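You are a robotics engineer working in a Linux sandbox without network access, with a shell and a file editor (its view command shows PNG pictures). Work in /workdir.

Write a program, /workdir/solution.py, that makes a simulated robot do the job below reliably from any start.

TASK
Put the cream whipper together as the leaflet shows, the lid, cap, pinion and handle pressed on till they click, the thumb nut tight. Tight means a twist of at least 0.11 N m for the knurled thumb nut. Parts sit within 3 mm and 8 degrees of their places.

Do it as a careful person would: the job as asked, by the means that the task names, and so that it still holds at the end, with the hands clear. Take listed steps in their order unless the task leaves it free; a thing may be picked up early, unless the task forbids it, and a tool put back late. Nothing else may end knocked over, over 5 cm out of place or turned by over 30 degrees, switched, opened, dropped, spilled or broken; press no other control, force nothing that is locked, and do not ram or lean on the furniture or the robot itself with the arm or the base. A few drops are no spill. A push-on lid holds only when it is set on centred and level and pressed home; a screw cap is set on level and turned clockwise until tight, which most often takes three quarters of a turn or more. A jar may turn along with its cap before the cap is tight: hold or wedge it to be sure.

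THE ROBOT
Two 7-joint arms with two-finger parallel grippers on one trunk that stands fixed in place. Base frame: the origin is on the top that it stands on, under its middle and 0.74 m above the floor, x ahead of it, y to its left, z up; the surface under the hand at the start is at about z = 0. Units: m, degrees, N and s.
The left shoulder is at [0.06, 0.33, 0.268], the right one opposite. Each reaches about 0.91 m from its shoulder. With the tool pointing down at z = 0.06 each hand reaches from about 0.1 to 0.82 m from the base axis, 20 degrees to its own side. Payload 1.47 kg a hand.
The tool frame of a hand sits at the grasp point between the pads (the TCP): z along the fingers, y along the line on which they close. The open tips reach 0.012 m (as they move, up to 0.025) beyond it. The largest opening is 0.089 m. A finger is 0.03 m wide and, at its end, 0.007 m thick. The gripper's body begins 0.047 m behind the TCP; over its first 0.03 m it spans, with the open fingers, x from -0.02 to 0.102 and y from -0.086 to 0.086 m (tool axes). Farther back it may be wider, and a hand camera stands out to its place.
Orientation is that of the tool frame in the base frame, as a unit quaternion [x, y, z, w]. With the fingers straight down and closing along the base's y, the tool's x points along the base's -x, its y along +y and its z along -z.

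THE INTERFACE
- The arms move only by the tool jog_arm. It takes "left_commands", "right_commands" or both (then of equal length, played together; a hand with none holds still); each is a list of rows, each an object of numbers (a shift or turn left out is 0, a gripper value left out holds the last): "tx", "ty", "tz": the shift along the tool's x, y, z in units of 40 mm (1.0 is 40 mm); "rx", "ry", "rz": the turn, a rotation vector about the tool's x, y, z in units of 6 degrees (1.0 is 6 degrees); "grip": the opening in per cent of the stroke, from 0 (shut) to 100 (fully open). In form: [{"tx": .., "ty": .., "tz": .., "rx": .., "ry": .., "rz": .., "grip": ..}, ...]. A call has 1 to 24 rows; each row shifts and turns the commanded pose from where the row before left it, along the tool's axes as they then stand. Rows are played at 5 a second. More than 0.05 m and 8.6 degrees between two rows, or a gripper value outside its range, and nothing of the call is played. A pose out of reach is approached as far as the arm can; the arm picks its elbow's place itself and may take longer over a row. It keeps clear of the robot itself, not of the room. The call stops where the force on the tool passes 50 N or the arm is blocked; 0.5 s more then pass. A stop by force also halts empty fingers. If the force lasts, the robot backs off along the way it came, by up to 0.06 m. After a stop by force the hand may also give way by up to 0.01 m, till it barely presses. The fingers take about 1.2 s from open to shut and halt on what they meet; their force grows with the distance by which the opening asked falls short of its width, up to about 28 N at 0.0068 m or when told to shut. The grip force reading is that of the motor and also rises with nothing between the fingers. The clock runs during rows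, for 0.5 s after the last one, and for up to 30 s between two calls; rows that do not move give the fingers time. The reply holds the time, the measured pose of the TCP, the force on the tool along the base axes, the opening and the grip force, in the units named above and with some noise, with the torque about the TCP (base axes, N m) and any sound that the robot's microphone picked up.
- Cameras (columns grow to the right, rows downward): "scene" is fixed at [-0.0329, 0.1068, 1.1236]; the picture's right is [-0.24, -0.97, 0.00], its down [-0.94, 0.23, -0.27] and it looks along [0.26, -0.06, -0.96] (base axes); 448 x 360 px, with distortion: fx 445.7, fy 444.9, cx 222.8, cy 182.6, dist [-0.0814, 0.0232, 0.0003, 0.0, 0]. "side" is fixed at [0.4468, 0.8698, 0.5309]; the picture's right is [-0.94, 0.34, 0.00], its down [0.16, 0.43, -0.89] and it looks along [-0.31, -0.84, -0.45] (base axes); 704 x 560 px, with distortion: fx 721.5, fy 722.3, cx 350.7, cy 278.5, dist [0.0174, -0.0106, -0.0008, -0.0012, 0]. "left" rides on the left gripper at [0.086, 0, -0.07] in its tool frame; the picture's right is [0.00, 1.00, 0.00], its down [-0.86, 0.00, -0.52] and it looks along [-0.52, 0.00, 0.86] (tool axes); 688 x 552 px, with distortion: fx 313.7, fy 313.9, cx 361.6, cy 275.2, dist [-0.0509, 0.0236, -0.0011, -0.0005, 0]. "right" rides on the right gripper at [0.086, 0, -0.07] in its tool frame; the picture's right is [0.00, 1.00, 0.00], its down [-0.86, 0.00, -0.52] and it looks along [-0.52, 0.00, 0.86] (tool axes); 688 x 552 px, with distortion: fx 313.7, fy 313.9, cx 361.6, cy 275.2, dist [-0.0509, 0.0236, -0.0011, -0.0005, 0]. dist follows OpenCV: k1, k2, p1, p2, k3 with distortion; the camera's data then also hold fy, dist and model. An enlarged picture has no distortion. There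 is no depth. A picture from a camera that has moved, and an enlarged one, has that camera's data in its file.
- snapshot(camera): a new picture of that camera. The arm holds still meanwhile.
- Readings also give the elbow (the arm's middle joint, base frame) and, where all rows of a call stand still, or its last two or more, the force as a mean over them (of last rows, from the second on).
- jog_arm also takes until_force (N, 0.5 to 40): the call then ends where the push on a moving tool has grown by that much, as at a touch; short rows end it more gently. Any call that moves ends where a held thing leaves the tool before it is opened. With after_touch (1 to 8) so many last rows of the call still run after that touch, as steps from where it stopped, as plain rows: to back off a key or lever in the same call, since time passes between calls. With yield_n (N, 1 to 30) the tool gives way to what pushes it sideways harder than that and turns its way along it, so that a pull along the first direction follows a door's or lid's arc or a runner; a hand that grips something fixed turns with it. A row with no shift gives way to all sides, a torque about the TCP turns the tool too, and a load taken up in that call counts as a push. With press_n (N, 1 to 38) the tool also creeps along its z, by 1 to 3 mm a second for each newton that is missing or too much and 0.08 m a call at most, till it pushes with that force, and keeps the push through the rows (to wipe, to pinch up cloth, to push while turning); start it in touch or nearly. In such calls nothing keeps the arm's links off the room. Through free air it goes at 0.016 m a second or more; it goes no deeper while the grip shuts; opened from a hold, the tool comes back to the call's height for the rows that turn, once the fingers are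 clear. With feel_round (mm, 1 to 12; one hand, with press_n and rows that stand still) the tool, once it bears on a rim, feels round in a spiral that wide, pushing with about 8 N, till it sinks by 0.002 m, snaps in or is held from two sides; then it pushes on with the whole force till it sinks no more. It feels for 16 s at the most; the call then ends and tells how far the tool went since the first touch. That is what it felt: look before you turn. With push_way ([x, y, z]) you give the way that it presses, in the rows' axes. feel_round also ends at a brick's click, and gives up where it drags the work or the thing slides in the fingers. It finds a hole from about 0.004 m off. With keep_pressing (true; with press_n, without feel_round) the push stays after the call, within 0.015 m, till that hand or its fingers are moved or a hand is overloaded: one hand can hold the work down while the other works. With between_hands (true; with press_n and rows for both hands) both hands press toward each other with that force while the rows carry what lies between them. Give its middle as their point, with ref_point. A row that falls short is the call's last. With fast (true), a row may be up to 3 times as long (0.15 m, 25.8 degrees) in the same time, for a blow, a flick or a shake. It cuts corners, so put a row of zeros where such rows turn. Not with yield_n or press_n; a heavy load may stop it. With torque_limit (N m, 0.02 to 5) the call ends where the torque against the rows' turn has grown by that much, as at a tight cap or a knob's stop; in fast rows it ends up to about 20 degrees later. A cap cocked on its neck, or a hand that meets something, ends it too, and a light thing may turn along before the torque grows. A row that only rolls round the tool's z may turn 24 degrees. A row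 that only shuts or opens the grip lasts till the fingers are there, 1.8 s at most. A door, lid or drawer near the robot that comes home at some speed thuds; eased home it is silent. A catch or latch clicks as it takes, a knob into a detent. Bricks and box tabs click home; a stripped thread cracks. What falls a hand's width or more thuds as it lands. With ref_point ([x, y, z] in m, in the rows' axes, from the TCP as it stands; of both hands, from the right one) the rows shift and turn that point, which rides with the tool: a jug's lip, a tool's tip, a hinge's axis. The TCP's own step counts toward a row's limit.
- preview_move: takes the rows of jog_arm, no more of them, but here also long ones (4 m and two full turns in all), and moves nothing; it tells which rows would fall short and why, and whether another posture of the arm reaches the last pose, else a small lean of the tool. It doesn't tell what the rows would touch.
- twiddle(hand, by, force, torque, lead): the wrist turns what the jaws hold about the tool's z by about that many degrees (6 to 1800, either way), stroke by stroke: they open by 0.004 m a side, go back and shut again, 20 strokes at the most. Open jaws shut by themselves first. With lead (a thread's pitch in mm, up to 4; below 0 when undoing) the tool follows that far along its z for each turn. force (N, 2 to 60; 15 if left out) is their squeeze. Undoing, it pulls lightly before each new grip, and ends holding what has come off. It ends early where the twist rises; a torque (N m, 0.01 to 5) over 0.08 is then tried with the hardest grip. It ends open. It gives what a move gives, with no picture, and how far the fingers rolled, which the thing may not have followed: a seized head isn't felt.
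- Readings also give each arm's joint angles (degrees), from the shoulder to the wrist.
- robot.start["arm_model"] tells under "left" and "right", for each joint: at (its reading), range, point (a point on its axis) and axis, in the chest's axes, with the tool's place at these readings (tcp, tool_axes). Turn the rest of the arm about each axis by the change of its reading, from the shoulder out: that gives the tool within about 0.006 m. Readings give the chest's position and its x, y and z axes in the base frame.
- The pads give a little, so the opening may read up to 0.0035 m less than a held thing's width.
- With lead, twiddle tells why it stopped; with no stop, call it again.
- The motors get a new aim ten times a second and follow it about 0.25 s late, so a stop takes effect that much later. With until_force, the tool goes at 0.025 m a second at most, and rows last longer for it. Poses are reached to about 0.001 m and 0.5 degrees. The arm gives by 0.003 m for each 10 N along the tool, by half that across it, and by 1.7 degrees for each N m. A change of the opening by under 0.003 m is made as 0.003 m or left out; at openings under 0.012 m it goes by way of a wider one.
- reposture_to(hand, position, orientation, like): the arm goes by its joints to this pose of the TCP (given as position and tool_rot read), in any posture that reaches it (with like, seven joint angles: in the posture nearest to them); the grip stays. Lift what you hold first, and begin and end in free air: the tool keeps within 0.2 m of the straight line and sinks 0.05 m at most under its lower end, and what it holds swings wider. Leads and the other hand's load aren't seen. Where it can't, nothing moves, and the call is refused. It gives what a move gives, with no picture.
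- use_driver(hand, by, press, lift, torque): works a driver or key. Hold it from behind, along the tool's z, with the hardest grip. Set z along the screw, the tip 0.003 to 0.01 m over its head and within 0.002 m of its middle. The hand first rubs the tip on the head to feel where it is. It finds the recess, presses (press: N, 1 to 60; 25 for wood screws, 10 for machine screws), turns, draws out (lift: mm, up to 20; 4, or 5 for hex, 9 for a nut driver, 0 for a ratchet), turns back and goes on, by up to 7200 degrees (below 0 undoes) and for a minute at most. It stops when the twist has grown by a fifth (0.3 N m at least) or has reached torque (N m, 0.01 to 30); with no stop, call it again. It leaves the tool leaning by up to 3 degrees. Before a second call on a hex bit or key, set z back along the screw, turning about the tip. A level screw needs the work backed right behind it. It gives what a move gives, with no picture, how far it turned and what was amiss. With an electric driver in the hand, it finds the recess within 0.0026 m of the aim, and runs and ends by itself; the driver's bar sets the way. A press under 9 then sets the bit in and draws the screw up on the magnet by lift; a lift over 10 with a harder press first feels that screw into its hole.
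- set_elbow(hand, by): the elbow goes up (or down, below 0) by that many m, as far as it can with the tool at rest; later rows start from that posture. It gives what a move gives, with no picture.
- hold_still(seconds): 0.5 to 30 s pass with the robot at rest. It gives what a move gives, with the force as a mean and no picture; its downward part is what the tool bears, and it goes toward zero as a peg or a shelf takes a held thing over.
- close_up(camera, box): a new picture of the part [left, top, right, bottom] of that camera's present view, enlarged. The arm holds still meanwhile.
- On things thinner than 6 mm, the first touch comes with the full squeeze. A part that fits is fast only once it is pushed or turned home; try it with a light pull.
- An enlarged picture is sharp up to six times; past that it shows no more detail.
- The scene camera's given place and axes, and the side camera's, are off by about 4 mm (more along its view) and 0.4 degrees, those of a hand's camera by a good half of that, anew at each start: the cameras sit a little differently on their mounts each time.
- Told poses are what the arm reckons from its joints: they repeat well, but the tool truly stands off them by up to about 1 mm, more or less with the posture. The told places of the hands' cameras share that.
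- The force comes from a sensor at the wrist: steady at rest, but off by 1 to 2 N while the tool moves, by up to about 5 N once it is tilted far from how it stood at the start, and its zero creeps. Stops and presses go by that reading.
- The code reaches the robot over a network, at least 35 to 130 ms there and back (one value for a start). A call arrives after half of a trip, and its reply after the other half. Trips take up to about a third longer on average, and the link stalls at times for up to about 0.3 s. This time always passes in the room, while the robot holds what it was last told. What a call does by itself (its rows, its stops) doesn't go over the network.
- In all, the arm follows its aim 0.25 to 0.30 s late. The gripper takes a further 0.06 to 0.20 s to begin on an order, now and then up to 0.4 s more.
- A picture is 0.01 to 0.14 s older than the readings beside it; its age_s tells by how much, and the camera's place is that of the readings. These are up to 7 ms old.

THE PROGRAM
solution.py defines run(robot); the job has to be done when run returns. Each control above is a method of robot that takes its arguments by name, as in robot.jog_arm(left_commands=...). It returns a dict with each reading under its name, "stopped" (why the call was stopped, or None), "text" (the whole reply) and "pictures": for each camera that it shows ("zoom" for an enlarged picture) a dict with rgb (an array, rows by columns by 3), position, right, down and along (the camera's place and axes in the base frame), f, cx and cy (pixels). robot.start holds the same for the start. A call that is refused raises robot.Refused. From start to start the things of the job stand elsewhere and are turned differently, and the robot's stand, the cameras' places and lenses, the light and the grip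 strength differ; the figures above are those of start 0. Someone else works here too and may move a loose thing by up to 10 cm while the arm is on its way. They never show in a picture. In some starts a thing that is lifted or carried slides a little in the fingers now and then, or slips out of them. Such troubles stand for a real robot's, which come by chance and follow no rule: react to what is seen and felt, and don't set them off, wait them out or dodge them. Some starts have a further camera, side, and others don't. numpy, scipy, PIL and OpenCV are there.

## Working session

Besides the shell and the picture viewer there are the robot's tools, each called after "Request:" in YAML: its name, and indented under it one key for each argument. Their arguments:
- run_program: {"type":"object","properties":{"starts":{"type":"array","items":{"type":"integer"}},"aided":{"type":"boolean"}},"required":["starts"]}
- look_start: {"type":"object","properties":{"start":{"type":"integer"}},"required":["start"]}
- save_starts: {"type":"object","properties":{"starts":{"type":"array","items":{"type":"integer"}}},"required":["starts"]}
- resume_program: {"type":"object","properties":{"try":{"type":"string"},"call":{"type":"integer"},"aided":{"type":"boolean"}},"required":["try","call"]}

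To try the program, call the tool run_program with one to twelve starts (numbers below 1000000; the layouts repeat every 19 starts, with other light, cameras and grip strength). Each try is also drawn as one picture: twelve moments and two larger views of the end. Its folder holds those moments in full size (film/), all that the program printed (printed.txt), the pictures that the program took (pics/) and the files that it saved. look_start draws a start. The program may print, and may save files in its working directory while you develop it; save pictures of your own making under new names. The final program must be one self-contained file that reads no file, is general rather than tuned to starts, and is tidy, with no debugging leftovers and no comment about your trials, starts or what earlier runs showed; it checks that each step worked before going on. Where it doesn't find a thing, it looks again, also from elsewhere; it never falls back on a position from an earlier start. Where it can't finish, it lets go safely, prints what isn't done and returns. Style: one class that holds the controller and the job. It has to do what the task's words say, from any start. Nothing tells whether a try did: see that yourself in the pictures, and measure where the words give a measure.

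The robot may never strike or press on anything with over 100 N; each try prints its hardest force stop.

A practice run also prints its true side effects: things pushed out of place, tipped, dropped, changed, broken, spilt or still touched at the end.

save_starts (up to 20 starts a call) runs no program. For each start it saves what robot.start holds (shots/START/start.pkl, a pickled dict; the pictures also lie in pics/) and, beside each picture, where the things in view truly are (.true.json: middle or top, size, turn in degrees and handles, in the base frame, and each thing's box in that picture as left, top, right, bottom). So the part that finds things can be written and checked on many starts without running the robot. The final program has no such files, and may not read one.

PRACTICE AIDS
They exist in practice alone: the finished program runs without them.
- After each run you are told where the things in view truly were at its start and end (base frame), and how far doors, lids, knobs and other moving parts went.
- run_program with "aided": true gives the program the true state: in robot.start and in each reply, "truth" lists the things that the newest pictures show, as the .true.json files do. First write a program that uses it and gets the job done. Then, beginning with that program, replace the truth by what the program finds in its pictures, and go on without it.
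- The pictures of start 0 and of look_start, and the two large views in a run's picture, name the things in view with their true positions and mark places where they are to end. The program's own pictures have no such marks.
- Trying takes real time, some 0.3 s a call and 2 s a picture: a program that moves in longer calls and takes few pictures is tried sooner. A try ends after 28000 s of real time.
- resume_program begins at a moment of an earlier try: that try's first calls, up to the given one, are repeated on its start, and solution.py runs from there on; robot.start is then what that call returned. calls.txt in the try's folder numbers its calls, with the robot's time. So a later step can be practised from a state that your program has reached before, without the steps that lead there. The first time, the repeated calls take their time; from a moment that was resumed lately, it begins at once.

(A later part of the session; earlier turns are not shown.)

```bash
cd /workdir; cat src/c_fit.py src/f_find.py
```

```text
    # ------------------------------------------------------------------ measuring parts in pictures

    @staticmethod
    def project(pic, points):
        """Pixels and depths of base-frame points."""
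        local = (np.asarray(points) - pic['eye'][:3, 3]) @ pic['eye'][:3, :3]
        depth = local[..., 2]
        x, y = (local[..., i] / np.maximum(depth, 1e-3) for i in (0, 1))
        k1, k2, p1, p2 = pic.get('dist', np.zeros(4))[:4]
        rr = np.minimum(x * x + y * y, 3)
        gain = 1 + k1 * rr + k2 * rr * rr
        u = x * gain + 2 * p1 * x * y + p2 * (rr + 2 * x * x)
        v = y * gain + 2 * p2 * x * y + p1 * (rr + 2 * y * y)
        return np.stack([pic['f'] * u + pic['cx'], pic.get('fy', pic['f']) * v + pic['cy']], -1), depth

    @staticmethod
    def sample(image, pixels):
        flat = pixels.reshape(-1, 2).astype(np.float32)
        flat = np.vstack([flat, np.zeros((-len(flat) % 1000, 2), np.float32)]).reshape(-1, 1000, 2)
        values = cv2.remap(image, flat, None, cv2.INTER_LINEAR).reshape(flat.size // 2, -1)
        return values[:pixels.size // 2].reshape(pixels.shape[:-1] + (-1,))

    @staticmethod
    def gradients(pic, blur):
        """Per pixel: edge energy, and its two components by doubled edge angle."""
        if blur not in pic:
            tones = np.log(pic['rgb'].astype(np.float32) + 25)
            grey = tones.mean(2, keepdims=True)
            tones = cv2.GaussianBlur(grey + 1.5 * (tones - grey), (0, 0), blur)
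            gx, gy = (cv2.Sobel(tones, cv2.CV_32F, *d) * (blur / 8) for d in ((1, 0), (0, 1)))
            xx, yy, xy = (gx * gx).mean(2), (gy * gy).mean(2), (gx * gy).mean(2)
            pic[blur] = np.dstack([xx + yy, xx - yy, 2 * xy])
        return pic[blur]

    def hidden(self, pic, points, things):
        """Which points the picture can't show, for its border, the gripper or the given parts."""
        pixels, depth = self.project(pic, points)
        size = np.array(pic['rgb'].shape[1::-1])
        lost = (depth < .02) | (pixels < 6).any(-1) | (pixels > size - 7).any(-1)
        if 'tool' in pic:
            back = np.linalg.inv(pic['tool'])
            eye = self.put(back, pic['eye'][:3, 3])
            way = self.put(back, points) - eye
            way[np.abs(way) < 1e-9] = 1e-9
            middles, halves = self.hand_boxes(pic['opening'])
            for i in [0, *range(5, len(middles))]:
                a, b = (middles[i] - halves[i] - eye) / way, (middles[i] + halves[i] - eye) / way
                lost |= np.minimum(a, b).max(1) < np.minimum(np.maximum(a, b).min(1), 1)
        ways = self.unit(pic['eye'][:3, 3] - points)
        along = np.r_[.4, .8, 1.4, 2, 3, 4, 6, 8, np.arange(10, 60, 3), np.arange(60, 130, 5)] / 1000
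        for name, T in things:
            toward, size = self.middle(name, T) - points, np.hypot(self.radius(name), self.height(name) / 2) + .004
            near = ~lost & (np.linalg.norm(np.cross(toward, ways), axis=1) < size)
            start = np.maximum((toward * ways).sum(1) - size, 0)
            rays = points[near, None] + ways[near, None] * (start[near, None] + along)[..., None]
            lost[near] = self.inside(name, self.put(np.linalg.inv(T), rays) * 1000).any(1)
        return lost

    def outline(self, pic, things, others, count=450):
        """The visible edge points and tangents of parts that belong together, in the base frame."""
        view = 300 * max(self.project(pic, self.middle(*things[0]))[1], .05) / pic['f']
        reach = min(view, max(self.radius(name) for name, _ in things))
        points, tangents = [], []
        for name, T in things:
            eye = self.put(np.linalg.inv(T), pic['eye'][:3, 3]) * 1000
            p, t = self.contours(name, eye, max(.4, reach * 18000 / count))
            points.append(self.put(T, p / 1000))
            tangents.append(t @ T[:3, :3].T)
        points, tangents = np.vstack(points), np.vstack(tangents)
        seen = ~self.hidden(pic, points, [*things, *others])
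        return points[seen], tangents[seen]

    def radius(self, name):
        sizes = [r + np.hypot(x, y) for x, y, profile in self.TURNED[name] for r, _ in profile]
        return max(sizes + [max(half[:2]) for _, half, _ in self.BLOCKS.get(name, ())]) / 1000

    def height(self, name):
        tops = [z for *_, profile in self.TURNED[name] for _, z in profile]
        return max(tops + [m[2] + half[2] for m, half, _ in self.BLOCKS.get(name, ())]) / 1000

    def middle(self, name, T):
        return self.put(T, [0, 0, self.height(name) / 2])

    def bulk(self, name, T):
        """The point of a part's axis round which most of it lies."""
        x, y, z = self.skins[name].T
        return self.put(T, [0, 0, np.average(z, weights=x * x + y * y)])

    def in_picture(self, pic, points, tangents):
        """Pixels of edge points and the edges' normals there."""
        pixels = self.project(pic, points)[0]
        way = self.unit(self.project(pic, points + tangents * 1e-4)[0] - pixels)
        return pixels, way[..., ::-1] * [1, -1]

    def agreement(self, pic, pixels, normals, blur):
        """How well the picture's edges run along the given ones: 1 at best, 0 by chance."""
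        g = self.sample(self.gradients(pic, blur), pixels)
        nx, ny = normals[..., 0], normals[..., 1]
        return (g[..., 1] * (nx * nx - ny * ny) + g[..., 2] * 2 * nx * ny) / (g[..., 0] + .02 ** 2)

    def search(self, pic, things, others, span, turns, axes):
        """The few shifts (within span, along two axes) and turns in their plane that match best."""
        centre = self.bulk(*things[0])
        per_m = pic['f'] / max(self.project(pic, centre)[1], .03)
        apart = np.ptp(turns[:2])
        blur = float(np.clip(round(per_m * max(span / 14, self.radius(things[0][0]) * apart / 300)), 1.5, 5))
        stride = 1.2 * blur / per_m
        steps = np.arange(-(span // stride), span // stride + 1) * stride
        shifts = np.stack(np.meshgrid(steps, steps), -1) @ axes
        peaks = []
        for turn in turns:
            move = self.pose(centre)
            move[:3, :3] = Rotation.from_rotvec(np.radians(turn) * np.cross(*axes)).as_matrix()
            move = move @ self.pose(-centre)
            points, tangents = self.outline(pic, [(n, move @ T) for n, T in things], others, 200)
            if len(points) > 15:
                normals = self.in_picture(pic, points, tangents)[1]
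                pixels = self.project(pic, points + shifts[:, :, None])[0]
                scores = np.float32(self.agreement(pic, pixels, normals, blur).mean(-1))
                top = scores >= cv2.dilate(scores, np.ones((3, 3)))
                peaks += [(score, shift, turn, move) for score, shift in zip(scores[top], shifts[top])]
        found = []
        for _, shift, turn, move in sorted(peaks, key=lambda peak: -peak[0])[:40]:
            if all(np.linalg.norm(shift - s) > 1.9 * stride or abs(turn - t) > 1.5 * apart for s, t, _ in found):
                found.append((shift, turn, self.shifted(move, shift)))
        return [move for *_, move in found]

    def edge_offsets(self, pic, pixels, normals, reach):
        """For each edge point: how far off the picture's edge lies (px), and how clear it is."""
        steps = np.arange(-reach - 1, reach + 1.1, .5)
        g = self.sample(self.gradients(pic, 1.5 if reach > 4 else 1.0),
                        pixels[:, None] + normals[:, None] * steps[:, None])
        nx, ny = normals[:, :1], normals[:, 1:]
        across = np.sqrt(np.maximum(g[..., 1] * (nx * nx - ny * ny) + g[..., 2] * 2 * nx * ny, 0))
        left, here, right = across[:, :-2], across[:, 1:-1], across[:, 2:]
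        clear = here ** 2 / (g[:, 1:-1, 0] + .015 ** 2) * (here > left) * (here >= right)
        clear *= here > .25 * across.max(1, keepdims=True)
        i = np.arange(len(g)), (clear * here ** .3 * np.exp(-(steps[1:-1] / reach) ** 2)).argmax(1)
        bend = np.minimum(left[i] - 2 * here[i] + right[i], -1e-9)
        return steps[1:-1][i[1]] + np.clip(.25 * (left[i] - right[i]) / bend, -.5, .5), clear[i]

    def refine(self, pic, things, others, slack, frame):
        """Fits the edges of parts that move as one. slack is the likely error of the given pose of
        the first: mm along and degrees about the frame's axes. Gives that pose and the share of
        the edges that was found."""
        name, T = things[0]
        prior = T
        riders = [(n, np.linalg.inv(T) @ own) for n, own in things]
        slack = np.maximum(np.r_[np.array(slack[:3]) / 1000, np.radians(slack[3:])], 1e-7)
        for reach in (9, 7, 5, 4, 3, 3):
            points, tangents = self.outline(pic, [(n, T @ own) for n, own in riders], others)
            if len(points) < 20:
                return T, 0.0
            pixels, normals = self.in_picture(pic, points, tangents)
            offsets, clear = self.edge_offsets(pic, pixels, normals, reach)
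            centre = self.middle(name, T)
            nudges = [*frame.T, *(np.cross(axis, points - centre) for axis in frame.T)]
            slopes = np.stack([((self.project(pic, points + 1e-5 * d)[0] - pixels) * normals).sum(1)
                               for d in nudges], 1) / 1e-5 * slack
            drift = np.r_[(centre - self.middle(name, prior)) @ frame,
                          Rotation.from_matrix(T[:3, :3] @ prior[:3, :3].T).as_rotvec() @ frame] / slack
            step = np.zeros(6)
            for _ in range(4):
                miss = offsets - slopes @ step
                weights = clear / (1 + (miss / (reach / 3)) ** 2) ** 2 * 60 / len(points)
                step = np.linalg.solve(slopes.T * weights @ slopes + np.eye(6),
                                       slopes.T * weights @ offsets - drift)
            move = self.pose(centre + frame @ (step * slack)[:3])
            move[:3, :3] = Rotation.from_rotvec(frame @ (step * slack)[3:]).as_matrix()
            T = move @ self.pose(-centre) @ T
        return T, float((clear * (np.abs(miss) < 2)).mean())

    # ------------------------------------------------------------------ finding things

    def uncovered(self, pic, skip=()):
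        """The pixels that show neither the robot nor a known thing."""
        clear = np.ones(pic['rgb'].shape[:2], np.uint8)
        balls = self.obstacles(skip)
        for hand in () if 'tool' in pic else self.HANDS:
            centres, radii, T = self.arm_balls(hand, np.array([self.state[hand + '_joint angles']]))
            gripper = self.put(T[0], [(0, 0, -.15), (0, 0, -.08), (.08, 0, -.08), (0, 0, -.02)])
            balls = np.vstack([balls, np.c_[centres[0], radii + .015], np.c_[gripper, [.07, .085, .04, .06]]])
        if self.held:
            points = self.put(self.where(self.held[1]), self.skins[self.held[1]])
            balls = np.vstack([balls, np.c_[points, np.zeros(len(points))]])
        pixels, depth = self.project(pic, balls[:, :3])
        sizes = (balls[:, 3] + .006) * pic['f'] / np.maximum(depth, .03)
        for pixel, size in zip(pixels[depth > .03].clip(-3000, 3000), sizes[depth > .03]):
            cv2.circle(clear, pixel.round().astype(int).tolist(), int(size + .5), 0, -1)
        if 'tool' in pic:
            middles, halves = self.hand_boxes(pic['opening'])
            signs = np.array(list(itertools.product((-1, 1), repeat=3)))
            for i in [0, *range(5, len(middles))]:
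                pixels, depth = self.project(pic, self.put(pic['tool'], middles[i] + signs * (halves[i] + .001)))
                if (depth > .01).sum() > 3:
                    cv2.fillConvexPoly(clear, cv2.convexHull(pixels[depth > .01].astype(np.int32)), 0)
        return clear.astype(np.float32)

    def from_above(self, pic, image, level):
        """An image of the picture's size laid out over the table's cells, as seen at a height."""
        pixels, depth = self.project(pic, self.cells + [0, 0, level])
        pixels[depth < .03] = -9
        return cv2.remap(image, pixels.astype(np.float32), None, cv2.INTER_LINEAR)

    @staticmethod
    def tones(pic):
        """Per pixel: log brightness, red over green and yellow over blue."""
        logs = np.log(cv2.GaussianBlur(pic['rgb'], (0, 0), .7).astype(np.float32) + 8)
        return logs @ np.float32([[1 / 3, 1, .5], [1 / 3, -1, .5], [1 / 3, 0, -1]])

    def against_table(self, pic, clear):
        """The tones of a wide picture less those of the table, whose brightness varies."""
        tones = self.tones(pic)
        table = self.from_above(pic, tones, 0)[self.from_above(pic, clear, 0) > .99]
        table = np.median(table if len(table) else tones.reshape(-1, 3), axis=0)
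        filled = np.where(clear > 0, tones[..., 0], table[0])
        tones[..., 0] -= cv2.medianBlur((filled * 45).astype(np.uint8), 101) / 45
        tones[..., 1:] -= table[1:]
        return tones

    def coloured(self, name, tones):
        """From 0 to 1, how well tones go with a thing's colour."""
        low, high = np.float32(self.LOOKS[name][1:]).T
        return np.clip(np.minimum(tones - low, high - tones) / np.float32([.15, .04, .06]) + .5, 0, 1).prod(-1)

    def patches(self, pic, tones, clear, name, ground=0):
        """The best few spots of a thing's colour and size, as (score, name, place)."""
        level, inner, outer = np.array(self.LOOKS[name][0]) / 1000 + [ground, 0, 0]
        seen = self.from_above(pic, clear, level)
        match = self.from_above(pic, self.coloured(name, tones) * clear, level)
        span = np.arange(-int((1.3 * outer + .014) / self.CELL), int((1.3 * outer + .014) / self.CELL) + 1)
        r = np.hypot(span, span[:, None]) * self.CELL
        means = []
        for kernel in ((r >= inner) & (r <= outer), (r < inner - .006) | (r > 1.1 * outer + .006) & (r <= r[0].min())):
            kernel = np.float32(kernel / kernel.sum())
            total, share = (cv2.filter2D(a, -1, kernel, borderType=cv2.BORDER_CONSTANT) for a in (match, seen))
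            means.append(total / np.maximum(share, .3 if name == 'bowl' else .6))
        small = name in self.SMALL
        score, found = means[0] - means[1] * (1 + small), []
        while score.max() > .2 + .3 * small and len(found) < 4:
            place = self.cells[np.unravel_index(score.argmax(), score.shape)]
            found.append((score.max(), name, place))
            score[np.linalg.norm(self.cells - place, axis=-1) < outer + .015] = 0
        return found

    def resting(self, name, place, lean):
        """The pose of a part that rests at that lean, with its bulk over a place."""
        T = self.pose(pitch=lean) @ self.pose(yaw=45 if name == 'dasher' else 90)
        return self.grounded(name, self.shifted(T, place - self.bulk(name, T)))

    def rests(self, name, place, props=()):
        """The poses in which a part may rest there, the likeliest first. The dasher may lie on one
        blade as well as on two."""
        poses = [self.resting(name, place, lean) for lean in self.RESTS.get(name, (0,)) + props]
        return poses + [self.grounded(name, poses[-1] @ self.pose(yaw=45))] * (name == 'dasher')

    def shows(self, pic, name, T):
        """Whether enough of a thing at T would be in the picture to judge it."""
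        return self.hidden(pic, self.put(T, self.skins[name]), ()).mean() <= (.6 if name == 'bowl' else .25)

    def colour_match(self, wide, tones, name, T):
        """How well a thing at T goes with the colours of a wide picture; -1 if too little of it shows."""
        if not self.shows(wide, name, T):
            return -1
        points = self.put(T, self.skins[name])
        points = points[~self.hidden(wide, points, [(name, T)])]
        return self.coloured(name, self.sample(tones, self.project(wide, points)[0])).mean() if len(points) else -1

    def spills(self, wide, tones, name, T):
        """Whether a thing's colour goes on beyond its outline at T, so that it is something bigger."""
        pixels, depth = self.project(wide, self.put(T, self.skins[name]))
        outside = cv2.fillConvexPoly(np.ones(tones.shape[:2], np.uint8), cv2.convexHull(pixels.astype(np.int32)), 0)
        gap = cv2.distanceTransform(outside, cv2.DIST_L2, 3) * depth.mean() / wide['f']
        around = self.coloured(name, tones[(gap > .005) & (gap < .035)])
        return around.sum() > .1 * len(around)

    def identify(self, pic, wide, tones, names, place):
        """Which of the named things lies about there: (score, name, pose)."""
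        best = (0, None, None)
        for name in names:
            least = max(.47 if name in self.SMALL else .4, min(self.scores.get(name, 0), .62))
            for unusual, T in enumerate(self.rests(name, place, self.PROPS.get(name, ()))):
                if best[0] > .8:
                    break
                T, share = self.fit_resting(pic, [(name, T)], .006 + self.radius(name) / 3, 2, any_turn=True)
                if name not in self.SMALL and share < .75:
                    T, share = self.fit_propped(pic, name, *self.fit_resting(pic, [(name, T)], .008, 2))
                colour = self.colour_match(wide, tones, name, T) * self.shows(pic, name, T)
                covered = self.hidden(pic, self.put(T, self.skins[name]), self.in_view([name])).mean()
                score = share * min(1, .6 + colour) * min(1, 1.4 - covered) * (.88 if unusual else 1) * (colour > 0)
                self.note('identify', pic, [(name, T)], share, colour)  # DEV
                if score > max(best[0], least) and not (name == 'dasher' and self.spills(wide, tones, name, T)):
                    best = score, name, self.settled(name, T)
        return best

    def is_sure(self, name):
        return self.scores.get(name, 0) > (.6 if name in self.SMALL else .5)

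    def forget_moved(self, wide, tones, names):
        """Drops those of the named parts that a wide picture shows to be gone from their places."""
        for name in self.parts.keys() & names:
            pixels = self.project(wide, self.put(self.parts[name], self.skins[name]))[0]
            match = self.colour_match(wide, tones, name, self.parts[name])
            print('  still there', name, round(match, 2))  # DEV
            if 0 <= match < .1 and self.sample(self.uncovered(wide, [name]), pixels).mean() > .6:
                del self.parts[name]
                self.scores.pop(name, None)

    def scan(self, camera, wide, near=None):
        """Goes through the spots in a wide picture that nothing known explains (near a place, if
        given), and notes the things that close-ups show there. Parts lie no farther back than the leaflet."""
        loose = [name for name in self.LOOKS if name not in (*self.built, self.placed, *(self.held or ())[1:2])]
        tones = self.against_table(wide, self.uncovered(wide))
        if near is not None:
            self.forget_moved(wide, tones, self.STEPS.keys() & loose)
        clear = self.uncovered(wide)
        spots = [spot for name in loose for spot in self.patches(wide, tones, clear, name)]
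        if 'jar' in loose:
            spots += [(0, 'jar', place) for _, name, place in spots if name == 'nut']
        back, checked = max((T[0, 3] for T in self.leaflets), default=np.inf), []
        for score, name, place in sorted(spots, key=lambda s: (s[1] in self.SMALL, -s[0])):
            small = name in self.SMALL
            pixel = self.project(wide, place + [0, 0, self.LOOKS[name][0][0] / 1000])[0]
            if (near is not None and np.linalg.norm(place[:2] - near[:2]) > .2
                    or place[0] > back and name != 'bowl'
                    or self.is_sure(name) and (near is None or score < .7)
                    or small and self.sample(clear, pixel)[0] < .5
                    or any(np.linalg.norm(place - p) < .02 for p in checked)):
                continue
            names = [n for n in loose if (n in self.SMALL if small else n == name)
                     and self.colour_match(wide, tones, n, self.resting(n, place, 0)) > .08 * (n != name)]
            if not names:
                continue
            pic = self.close_up(camera, [(name, self.resting(name, place, 0))], .022)
            print('spot', name, place, round(score, 2), names)  # DEV
            score, name, T = self.identify(pic, wide, tones, sorted(names, key=lambda n: n != name), place)
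            print('  ->', name, round(score, 2))  # DEV
            if name:
                self.parts[name], self.scores[name] = T, score
                clear = self.uncovered(wide)
            if name or small:
                checked.append(place)

    def scan_whipper(self, camera, wide, name):
        """Notes a part that has dropped onto the whipper or into the jar, if a wide picture shows it."""
        tones = self.against_table(wide, self.uncovered(wide))
        clear = self.uncovered(wide, ('jar', 'dasher', 'ring', 'lid'))
        for *_, place in self.patches(wide, tones, clear, name, self.ground(name, self.parts['jar'][:3, 3])):
            if self.ground(name, place) and name not in self.parts:
                pic = self.close_up(camera, [(name, self.resting(name, place, 0))], .022)
                score, found, T = self.identify(pic, wide, tones, [name], place)
                print('on whipper', name, place, round(score, 2))  # DEV
                if found:
                    self.parts[name], self.scores[name] = T, score

    def find_leaflet(self, pics):
        """Finds the leaning leaflet by its bright border. A further place is noted only where it
        matches clearly better than those known before."""
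        along, up = np.linspace(-.95, .95, 12), np.linspace(.05, .7, 8)
        inner, outer = (np.vstack([self.sheet(along, np.full(12, d / .33)) * [1, 1, d > 0],
                                   self.sheet(np.full(8, d / .21 - 1), up), self.sheet(np.full(8, 1 - d / .21), up)])
                        for d in (.008, -.008))
        images = [np.dstack([cv2.dilate(self.tones(pic)[..., 0], np.ones((3, 3))), self.uncovered(pic, ['leaflet'])])
                  for pic in pics]

        def match(places, yaw):
            score = 0
            for pic, image in zip(pics, images):
                a, b = (self.sample(image, self.project(pic, places[:, None] + self.put(self.pose(yaw=yaw), p))[0])
                        for p in (inner, outer))
                score += (np.clip(a[..., 0] - b[..., 0], -.4, .4) * (a[..., 1] + b[..., 1] > 1.99)).sum(1)
            return score

        known = max((match(T[None, :3, 3], self.yaw(T))[0] for T in self.leaflets), default=0)
        places = np.stack(np.meshgrid(np.arange(.35, .85, .008), np.arange(-.5, .6, .008), [0]), -1).reshape(-1, 3)
        best, found = max(known + 3, 6), []
        for yaw in range(-36, 37, 3) if known < 6 else ():
            score = match(places, yaw)
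            if score.max() > best:
                best, found = score.max(), [self.pose(places[score.argmax()], yaw)]
        self.leaflets += found
        print('leaflet', round(known, 1), round(best, 1), [(T[:2, 3] * 1000, round(self.yaw(T))) for T in self.leaflets])  # DEV
```

```bash
cd /workdir; cat src/f_look.py src/i_job.py
```

```text
    # ------------------------------------------------------------------ keeping track of the parts

    def where(self, name):
        if self.held and self.held[1] == name:
            return self.tool(self.held[0]) @ self.held[2]
        return self.parts[name]

    def in_view(self, skip):
        """The parts other than those given, with their poses."""
        names = [*self.parts, *(self.held[1:2] if self.held else ())]
        return [(name, self.where(name)) for name in names if name not in skip]

    def ground(self, name, place):
        """The height at which a loose part would rest at a place: on the table or on the whipper."""
        if name not in self.STEPS or not self.built or np.hypot(*(place - self.parts['jar'][:3, 3])[:2]) > .056:
            return 0
        return {'dasher': .005, 'ring': .1, 'lid': .108}.get(name, .116)

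    def grounded(self, name, T):
        """The pose shifted up or down till the part rests on the ground."""
        return self.shifted(T, (0, 0, self.ground(name, self.bulk(name, T)) - self.put(T, self.skins[name])[:, 2].min()))

    def settled(self, name, T):
        """The pose brought down to the ground, unless it is that of a big part that lies on other things."""
        P = self.grounded(name, T)
        aloft = name not in self.SMALL and (T[2, 3] > P[2, 3] + .005 or self.ground(name, self.bulk(name, T)))
        return T if aloft and self.load_gap(name, T, self.obstacles([name])) < .003 else P

    def fit(self, pic, things, slack, searches, frame=None, good=.75):
        """Fits the edges at the given poses and, while the match is not good, wherever the searches
        (span, turns, and the two of the frame's axes to shift along) lead. Gives the first part's
        pose and the share of the edges that was found."""
        frame = np.eye(3) if frame is None else frame
        others = self.in_view([name for name, _ in things])
        best = self.refine(pic, things, others, slack, frame)
        for span, turns, axes in searches:
            there = [(name, best[0] @ np.linalg.inv(things[0][1]) @ T) for name, T in things]
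            if best[1] < good or not span:
                for move in self.search(pic, there, others, span, turns, frame.T[list(axes)])[:4 if span else 2]:
                    found = self.refine(pic, [(name, move @ T) for name, T in there], others, slack, frame)
                    best = found if found[1] > best[1] + .025 else best
                    if best[1] > good:
                        break
        return best

    def fit_resting(self, pic, things, span, height_slack, any_turn=False):
        """Fits parts that rest on the table and may have been shifted and turned on it."""
        name, T = things[0]
        lying = 8 < self.lean(T) < 172
        give = 8 if lying and name not in self.SMALL else .1
        period = 360 if lying else self.PERIODS.get(name, 0)
        if any_turn:
            searches = [(span, range(0, period or 1, 10))] * (1 + (lying and name == 'dasher'))
        else:
            searches = [(span, (-9, 0, 9) if period else (0,)), (2.5 * span, range(-40, 41, 10) if period else (0,))]
        if period and not lying:
            searches += [(0, range(0, period, 5))] * (any_turn or name not in self.built) + [(.004, range(-6, 7, 2))]
        return self.fit(pic, things, [5, 5, height_slack, give, give, 8 * (period > 0)],
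                        [(*search, (0, 1)) for search in searches])

    def tipped(self, name, T, by, count):
        """The pose tipped about the part's bulk by some degrees, toward each of a number of sides."""
        centre = self.bulk(name, T)
        return [self.pose(centre, way, by) @ self.pose(yaw=-way) @ self.shifted(T, -centre)
                for way in np.arange(count) * 360 / count]

    def fit_propped(self, pic, name, T, share):
        """Where a big part matches badly at T: its fit with one side propped up, if that is good."""
        P, other, slack = T, share, [5, 5, 2, 8, 8, 8]
        if name in self.PERIODS and self.lean(T) < 30 and share < .6:
            level = self.pose(T[:3, 3], self.yaw(T))
            P = max((self.fit(pic, [(name, self.grounded(name, P))], slack, [(.012, (-8, 0, 8), (0, 1))])
                     for P in self.tipped(name, level, 12, 12)), key=lambda fit: fit[1])[0]
            P, other = self.fit(pic, [(name, P)], slack, [(0, range(0, self.PERIODS[name], 5), (0, 1))], P[:3, :3])
        elif name in self.PROPS:
            for _ in range(3):
                if .3 < other < .75:
                    P, other = max((self.fit(pic, [(name, P)], [5, 5, 8, 8, 8, 8], ())
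                                    for P in self.tipped(name, P, 7, 6)), key=lambda fit: fit[1])
        return (P, other) if other > max(share + .1, .56) else (T, share)

    def measure(self, hand, name):
        """Measures anew a loose part, and which way up it is; tells whether it is still about there."""
        last = self.settled(name, self.parts[name])
        pic = self.close_up(hand, [(name, last)], .018)
        T, share = self.fit_propped(pic, name, *self.fit_resting(pic, [(name, last)], .008, .4))
        for P in self.rests(name, self.bulk(name, last)) if name in self.RESTS else ():
            if share < .7:
                P, other = self.fit_resting(pic, [(name, P)], .008, .4, any_turn=True)
                T, share = (P, other) if other > max(share + .1, .62) else (T, share)
        self.note('measure', pic, [(name, T)], share)  # DEV
        if share > .53:
            self.parts[name] = T
        return share > .53

    def whipper(self):
        """The built-in parts that show from outside; the first carries the others."""
        inner = ('jar', 'dasher') if 'lid' in self.built else ('dasher',)
        return [(name, self.parts[name]) for name in sorted(self.built, key=lambda n: n != 'lid') if name not in inner]

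    def shift_whipper(self, move):
        self.parts.update({name: move @ self.parts[name] for name in self.parts if name in (*self.built, self.placed)})

    def measure_whipper(self, hand, span=.008):
        """Measures anew the parts that are put together so far, as one thing. A weaker match will do
        where it bears out the last place."""
        jar = self.parts['jar']
        self.shift_whipper(self.pose(jar[:3, 3] * [1, 1, 0], self.yaw(jar)) @ np.linalg.inv(jar))
        things = self.whipper()
        pic = self.close_up(hand, things, span + .008)
        T, share = self.fit_resting(pic, things, span, .5, any_turn=span > .05)
        move = T @ np.linalg.inv(things[0][1])
        self.note('whipper', pic, [(n, move @ P) for n, P in things], share)  # DEV
        found = share > (.47 if 'lid' in self.built else .38) - .09 * (self.apart(T, things[0][1])[0] < .002)
        if found:
            self.shift_whipper(move)
            if self.crank() and self.placed != 'nut':
                self.fit_crank(pic)
        return found

    def crank(self):
        """The wheel and the handle, as far as they are on."""
        return [name for name in ('wheel', 'handle') if name in (*self.built, self.placed)]

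    def fit_crank(self, pic):
        """Finds how the crank is turned on its stud, by its pin or the handle on that."""
        names, hub = self.crank(), self.parts['wheel']
        mark = 'handle' if 'handle' in names else 'pin'
        sums, most = [], 1
        for turn in range(0, 360, 2):
            T = hub @ self.pose(yaw=turn) @ self.pose(np.array(self.STEPS['handle'][1]) / 1000)
            points, tangents = self.outline(pic, [(mark, T)], self.in_view(names), 200)
            sums.append(self.agreement(pic, *self.in_picture(pic, points, tangents), 2).sum() if len(points) else 0)
            most = max(most, len(points))
        before, peak, after = np.roll(sums, 1 - np.argmax(sums))[:3]
        print('  crank match', round(peak / most, 2), 2 * np.argmax(sums))  # DEV
        if peak > .33 * most:
            turn = 2 * np.argmax(sums) + (after - before) / (2 * peak - before - after + 1e-9)
            move = hub @ self.pose(yaw=turn) @ np.linalg.inv(hub)
            self.parts.update({name: move @ self.parts[name] for name in names})
            self.note('crank', pic, [(name, self.parts[name]) for name in names], peak / most)  # DEV

    def measure_pin(self, hand, name):
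        """Takes a close look at what a part goes on, and corrects the whipper's place by that."""
        seat, things = self.seat(name), self.whipper()
        pic = self.close_up(hand, [(name, seat), (name, self.shifted(seat, (0, 0, self.slide(name) / 2)))], .004)
        T, share = self.fit(pic, things, [1, 1, .3, 0, 0, 0], ())
        move = T @ np.linalg.inv(things[0][1])
        self.note('pin', pic, [(n, move @ P) for n, P in things], share)  # DEV
        print('      pin moved', (T - things[0][1])[:3, 3] * 1000)  # DEV
        if share > .45:
            self.shift_whipper(move)

    def measure_load(self):
        """Measures how the carried part lies in the fingers; tells whether it was made out."""
        hand, name, own = self.held
        pic = self.close_up(hand, [(name, self.where(name))], .018)
        slack = [1.5, 1.5, 1.5, 1, 4, 3 * (name in self.PERIODS)]
        near = [(.004, (0,), (0, 1)), (.018, range(-16, 17, 8), (0, 2)), (.006, range(-6, 7, 3), (0, 2)),
                (.004, range(-6, 7, 3), (0, 1))]
        T, share = self.fit(pic, [(name, pic['tool'] @ own)], slack, near, pic['tool'][:3, :3], .72)
        if share < .55:
            far = [(.018, range(-48, 49, 8), (0, 2)), *near[2:]]
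            T, share = self.fit(pic, [(name, T)], slack, far, pic['tool'][:3, :3], .72)
        self.note('load', pic, [(name, T)], share)  # DEV
        if share > .53:
            self.held = hand, name, np.linalg.inv(pic['tool']) @ T
        return share > .53

    def calibrate(self, hand):
        """Finds how a hand's camera sits on its mount, from views of one big part all round."""
        base = self.arms[hand]['point'][0, :2]
        for name in sorted(self.parts.keys() & {'lid', 'ring'},
                           key=lambda n: abs(np.linalg.norm(self.parts[n][:2, 3] - base) - .35)):
            slopes, places = [], []
            for height, yaws in ((.26, (0, 120, 240)), (.14, (240, 120, 0))):
                for yaw in yaws:
                    place = (*self.parts[name][:2, 3], height)
                    if not self.approach([dict(hand=hand, tool=self.tool_pose(place, yaw + off), opening=self.STROKE,
                                               back=np.zeros(3), cost=abs(off) / 30) for off in range(-45, 46, 15)]):
                        continue
                    pic = self.close_up(hand, [(name, self.parts[name])], .012)
                    T, share = self.fit(pic, [(name, self.parts[name])], [8, 8, 8, .3, .3, 5 * (name == 'lid')],
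                                        [(.008, (0,), (0, 1)), (.008, (0,), (0, 2)), (.008, (0,), (1, 2))], good=.8)
                    self.note('calibrate', pic, [(name, T)], share)  # DEV
                    if share < .56:
                        raise self.Setback(f'the {name} is not where it was', name)
                    axes, ray = pic['eye'][:3, :3], T[:3, 3] - pic['eye'][:3, 3]
                    slopes.append(np.c_[axes * .003, np.cross(axes.T, ray).T * .006, -np.eye(3)[:, :2]])
                    places.append(T[:3, 3] - self.parts[name][:3, 3] * [1, 1, 0])
            while len(places) > 4:
                A, b = np.vstack(slopes), -np.hstack(places)
                x = np.linalg.solve(A.T @ A + np.eye(8) * .0002 ** 2, A.T @ b)
                misses = np.abs(A @ x - b)
                print('calibration', hand, x[:3] * 3, np.degrees(x[3:6] * .006), ((A @ x - b) * 1000).round(2))  # DEV
                if misses.max() < .001:
                    correction = self.pose(x[:3] * .003)
                    correction[:3, :3] = Rotation.from_rotvec(x[3:6] * .006).as_matrix()
                    self.corrections[hand] = self.corrections[hand] @ correction
                    return
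                del slopes[misses.argmax() // 3], places[misses.argmax() // 3]
        raise self.Setback(f'the views of the {hand} camera do not agree')

    # ------------------------------------------------------------------ the job

    def look_at(self, place, yaw, height=.34):
        """Points a hand's camera down at a place; gives that hand, or None if none gets there."""
        options = []
        for hand, off in itertools.product(self.held[:1] if self.held else self.HANDS, range(-45, 46, 15)):
            T = self.pose((*place[:2], 0), yaw + off) @ self.tool_pose((-.08, 0, height), 0, 28)
            options.append(dict(hand=hand, tool=T, opening=self.STROKE, back=np.zeros(3),
                                cost=abs(off) / 30 + (hand != self.active)))
        return (self.approach(options) or {}).get('hand')

    def survey(self):
        """Finds the leaflet, the parts and what else stands on the table."""
        pics = [self.prepared(camera, pic) for camera, pic in self.robot.start['pictures'].items()]
        self.find_leaflet(pics)
        for i, (*place, yaw) in enumerate(self.VIEWS):
            if i > 3 and all(name in self.parts for name in ('jar', *self.STEPS)):
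                break
            hand = self.look_at(place, yaw)
            if hand:
                pics.append(self.snapshot(hand))
                if not self.leaflets:
                    self.find_leaflet(pics)
                self.scan(hand, pics[-1])
        if 'jar' not in self.parts:
            raise self.Setback('the jar is not found')
        self.built = ['jar']

    def find(self, name):
        """Looks for a loose part: round the place where it was last, all over the table and on the whipper."""
        last, jar = self.parts.pop(name, None), self.parts['jar']
        self.scores.pop(name, None)
        close = [(*T[:2, 3], yaw, functools.partial(self.scan, near=T[:3, 3]))
                 for T in [last] if last is not None for yaw in (0, 120, -120)]
        on_top = [(*jar[:2, 3], yaw, functools.partial(self.scan_whipper, name=name)) for yaw in (0, 120, -120)]
        wide = [(*view, self.scan) for view in self.VIEWS]
        for *place, yaw, scan in close[:1] + wide[:4] + on_top + close[1:] + wide[4:]:
            hand = self.look_at(place, yaw)
            if hand:
                scan(hand, self.snapshot(hand))
            if name in self.parts:
                return
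        raise self.Setback(f'the {name} is not found')

    def find_on_pin(self, name):
        """Looks whether a part that was lost over its seat has stayed there."""
        self.placed, last = None, self.parts.get(name)
        if last is None or self.STEPS[name][0] not in self.built:
            return False
        place = self.seat(name)[:3, 3]
        if np.hypot(*(last[:2, 3] - place[:2])) < .02 and self.look_at(place, 0, .28):
            self.parts[name], self.placed = self.pose(place, self.yaw(last)), name
            if np.isinf(self.height_on_pin(name)):
                self.placed = None
        return bool(self.placed)

    def find_whipper(self):
        """Looks for the jar, with all that is on it, round the place where it was."""
        for yaw in (0, 120, -120, 60, 180, -60):
            hand = self.look_at(self.parts['jar'][:3, 3], yaw, .38)
            if hand and self.measure_whipper(hand, .11) and self.measure_whipper(hand):
                return
        if self.held:
            self.put_aside()
        raise self.Setback('the jar is not found', 'jar')

    def put_aside(self):
        """Lays the carried part on a free spot of the table."""
        name = self.held[1]
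        if not self.lay_down([self.pose(place, yaw) @ self.resting(name, (0, 0, 0), lean)
                              for place in self.free_places(self.obstacles()) for lean in self.RESTS.get(name, (0,))
                              for yaw in (range(0, 360, 45) if 30 < lean < 150 else (0,))]):
            self.set_down_blind()

    def set_down_blind(self):
        """Lowers the carried part over a free spot, as it is held, till it touches, and lets go."""
        hand = self.held[0]
        way = self.free_places(self.obstacles())[0] - self.aims[hand][:3, 3]
        self.rise(hand, max(self.travel_height() + way[2], 0))
        self.move(hand, self.shifted(self.aims[hand], way * [1, 1, 0]))
        self.move(hand, self.shifted(self.aims[hand], (0, 0, -self.aims[hand][2, 3])), step=.005, until_force=4)
        self.let_go()

    def recover(self, setback):
        """Gets the hand clear after a setback, and finds what was lost."""
        hand, lost = self.active, getattr(setback, 'lost', None)
        if hand and self.tool(hand)[2, 3] < self.travel_height():
            if not self.held and self.state[hand + '_finger_force'] > 3:
                self.grip(hand, min(self.opening(hand) + .012, self.STROKE))
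            self.withdraw(hand)
        if lost == 'jar':
            self.find_whipper()
        elif self.held and lost:
            self.put_aside()
        elif lost and not self.find_on_pin(lost):
            self.find(lost)

    def persist(self, step, *arguments):
        """Does a step, again and again if need be, setting things right after each setback."""
        setback = None
        for _ in range(self.TRIES):
            try:
                if setback:
                    self.recover(setback)
                return step(*arguments)
            except (self.Setback, self.robot.Refused) as caught:
                setback = caught
                print(f'Setback: {setback}.')
        raise setback

    def set_on(self, name):
        """Takes a part from wherever it is to its pin or neck, and leaves it there."""
        if not self.held:
            self.find_leaflet([self.snapshot('scene')])
            if name not in self.parts:
                self.find(name)
            self.fetch(name)
        hand, self.fast = self.active, False
        goal = self.slide_on()
        if name == 'nut':
            self.held = None
            self.parts[name], self.placed = goal, name
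            self.screw_down(hand)
        else:
            self.let_go()
            self.parts[name], self.placed = goal, name

    def mount(self, name):
        """Does one step of the leaflet and checks it."""
        if self.placed != name:
            self.set_on(name)
        to_fasten = name in (*self.CLICKS, 'nut')
        for again in range(3):
            if to_fasten and not self.fast or again and not to_fasten:
                self.tighten() if name == 'nut' else self.press_home(name)
            elif again:
                self.look_at(self.parts[name][:3, 3], 120 * again, .26)
            seated = self.height_on_pin(name) < (.005 if self.fast else .0025)
            if seated and (self.fast or not to_fasten):
                if name in ('wheel', 'handle'):
                    self.set_crank()
                self.built.append(name)
                self.placed, self.fast = None, False
                self.failures, self.nudges, self.misses, self.cramped = [], [], 0, 0
                return
        if seated:
            raise self.Setback(f'the {name} is not fast')
        raise self.Setback(f'the {name} is not in its place', name)

    def assemble(self):
        """The whole job; prints what is left undone."""
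        try:
            self.persist(self.survey)
            for hand in (self.active, self.other(self.active)):
                self.persist(self.calibrate, hand)
            for name in self.STEPS:
                self.dump(name)  # DEV
                self.persist(self.mount, name)
        except Exception as trouble:
            print(f'Giving up: {trouble}.')
        for way_to_let_go in (self.put_aside, self.set_down_blind):
                if self.held:
                    way_to_let_go()
            self.park(self.active or 'left')
        undone = [name for name in self.STEPS if name not in self.built]
        print(f'Not done: {", ".join(undone)}.' if undone else 'The whipper is put together.')
```

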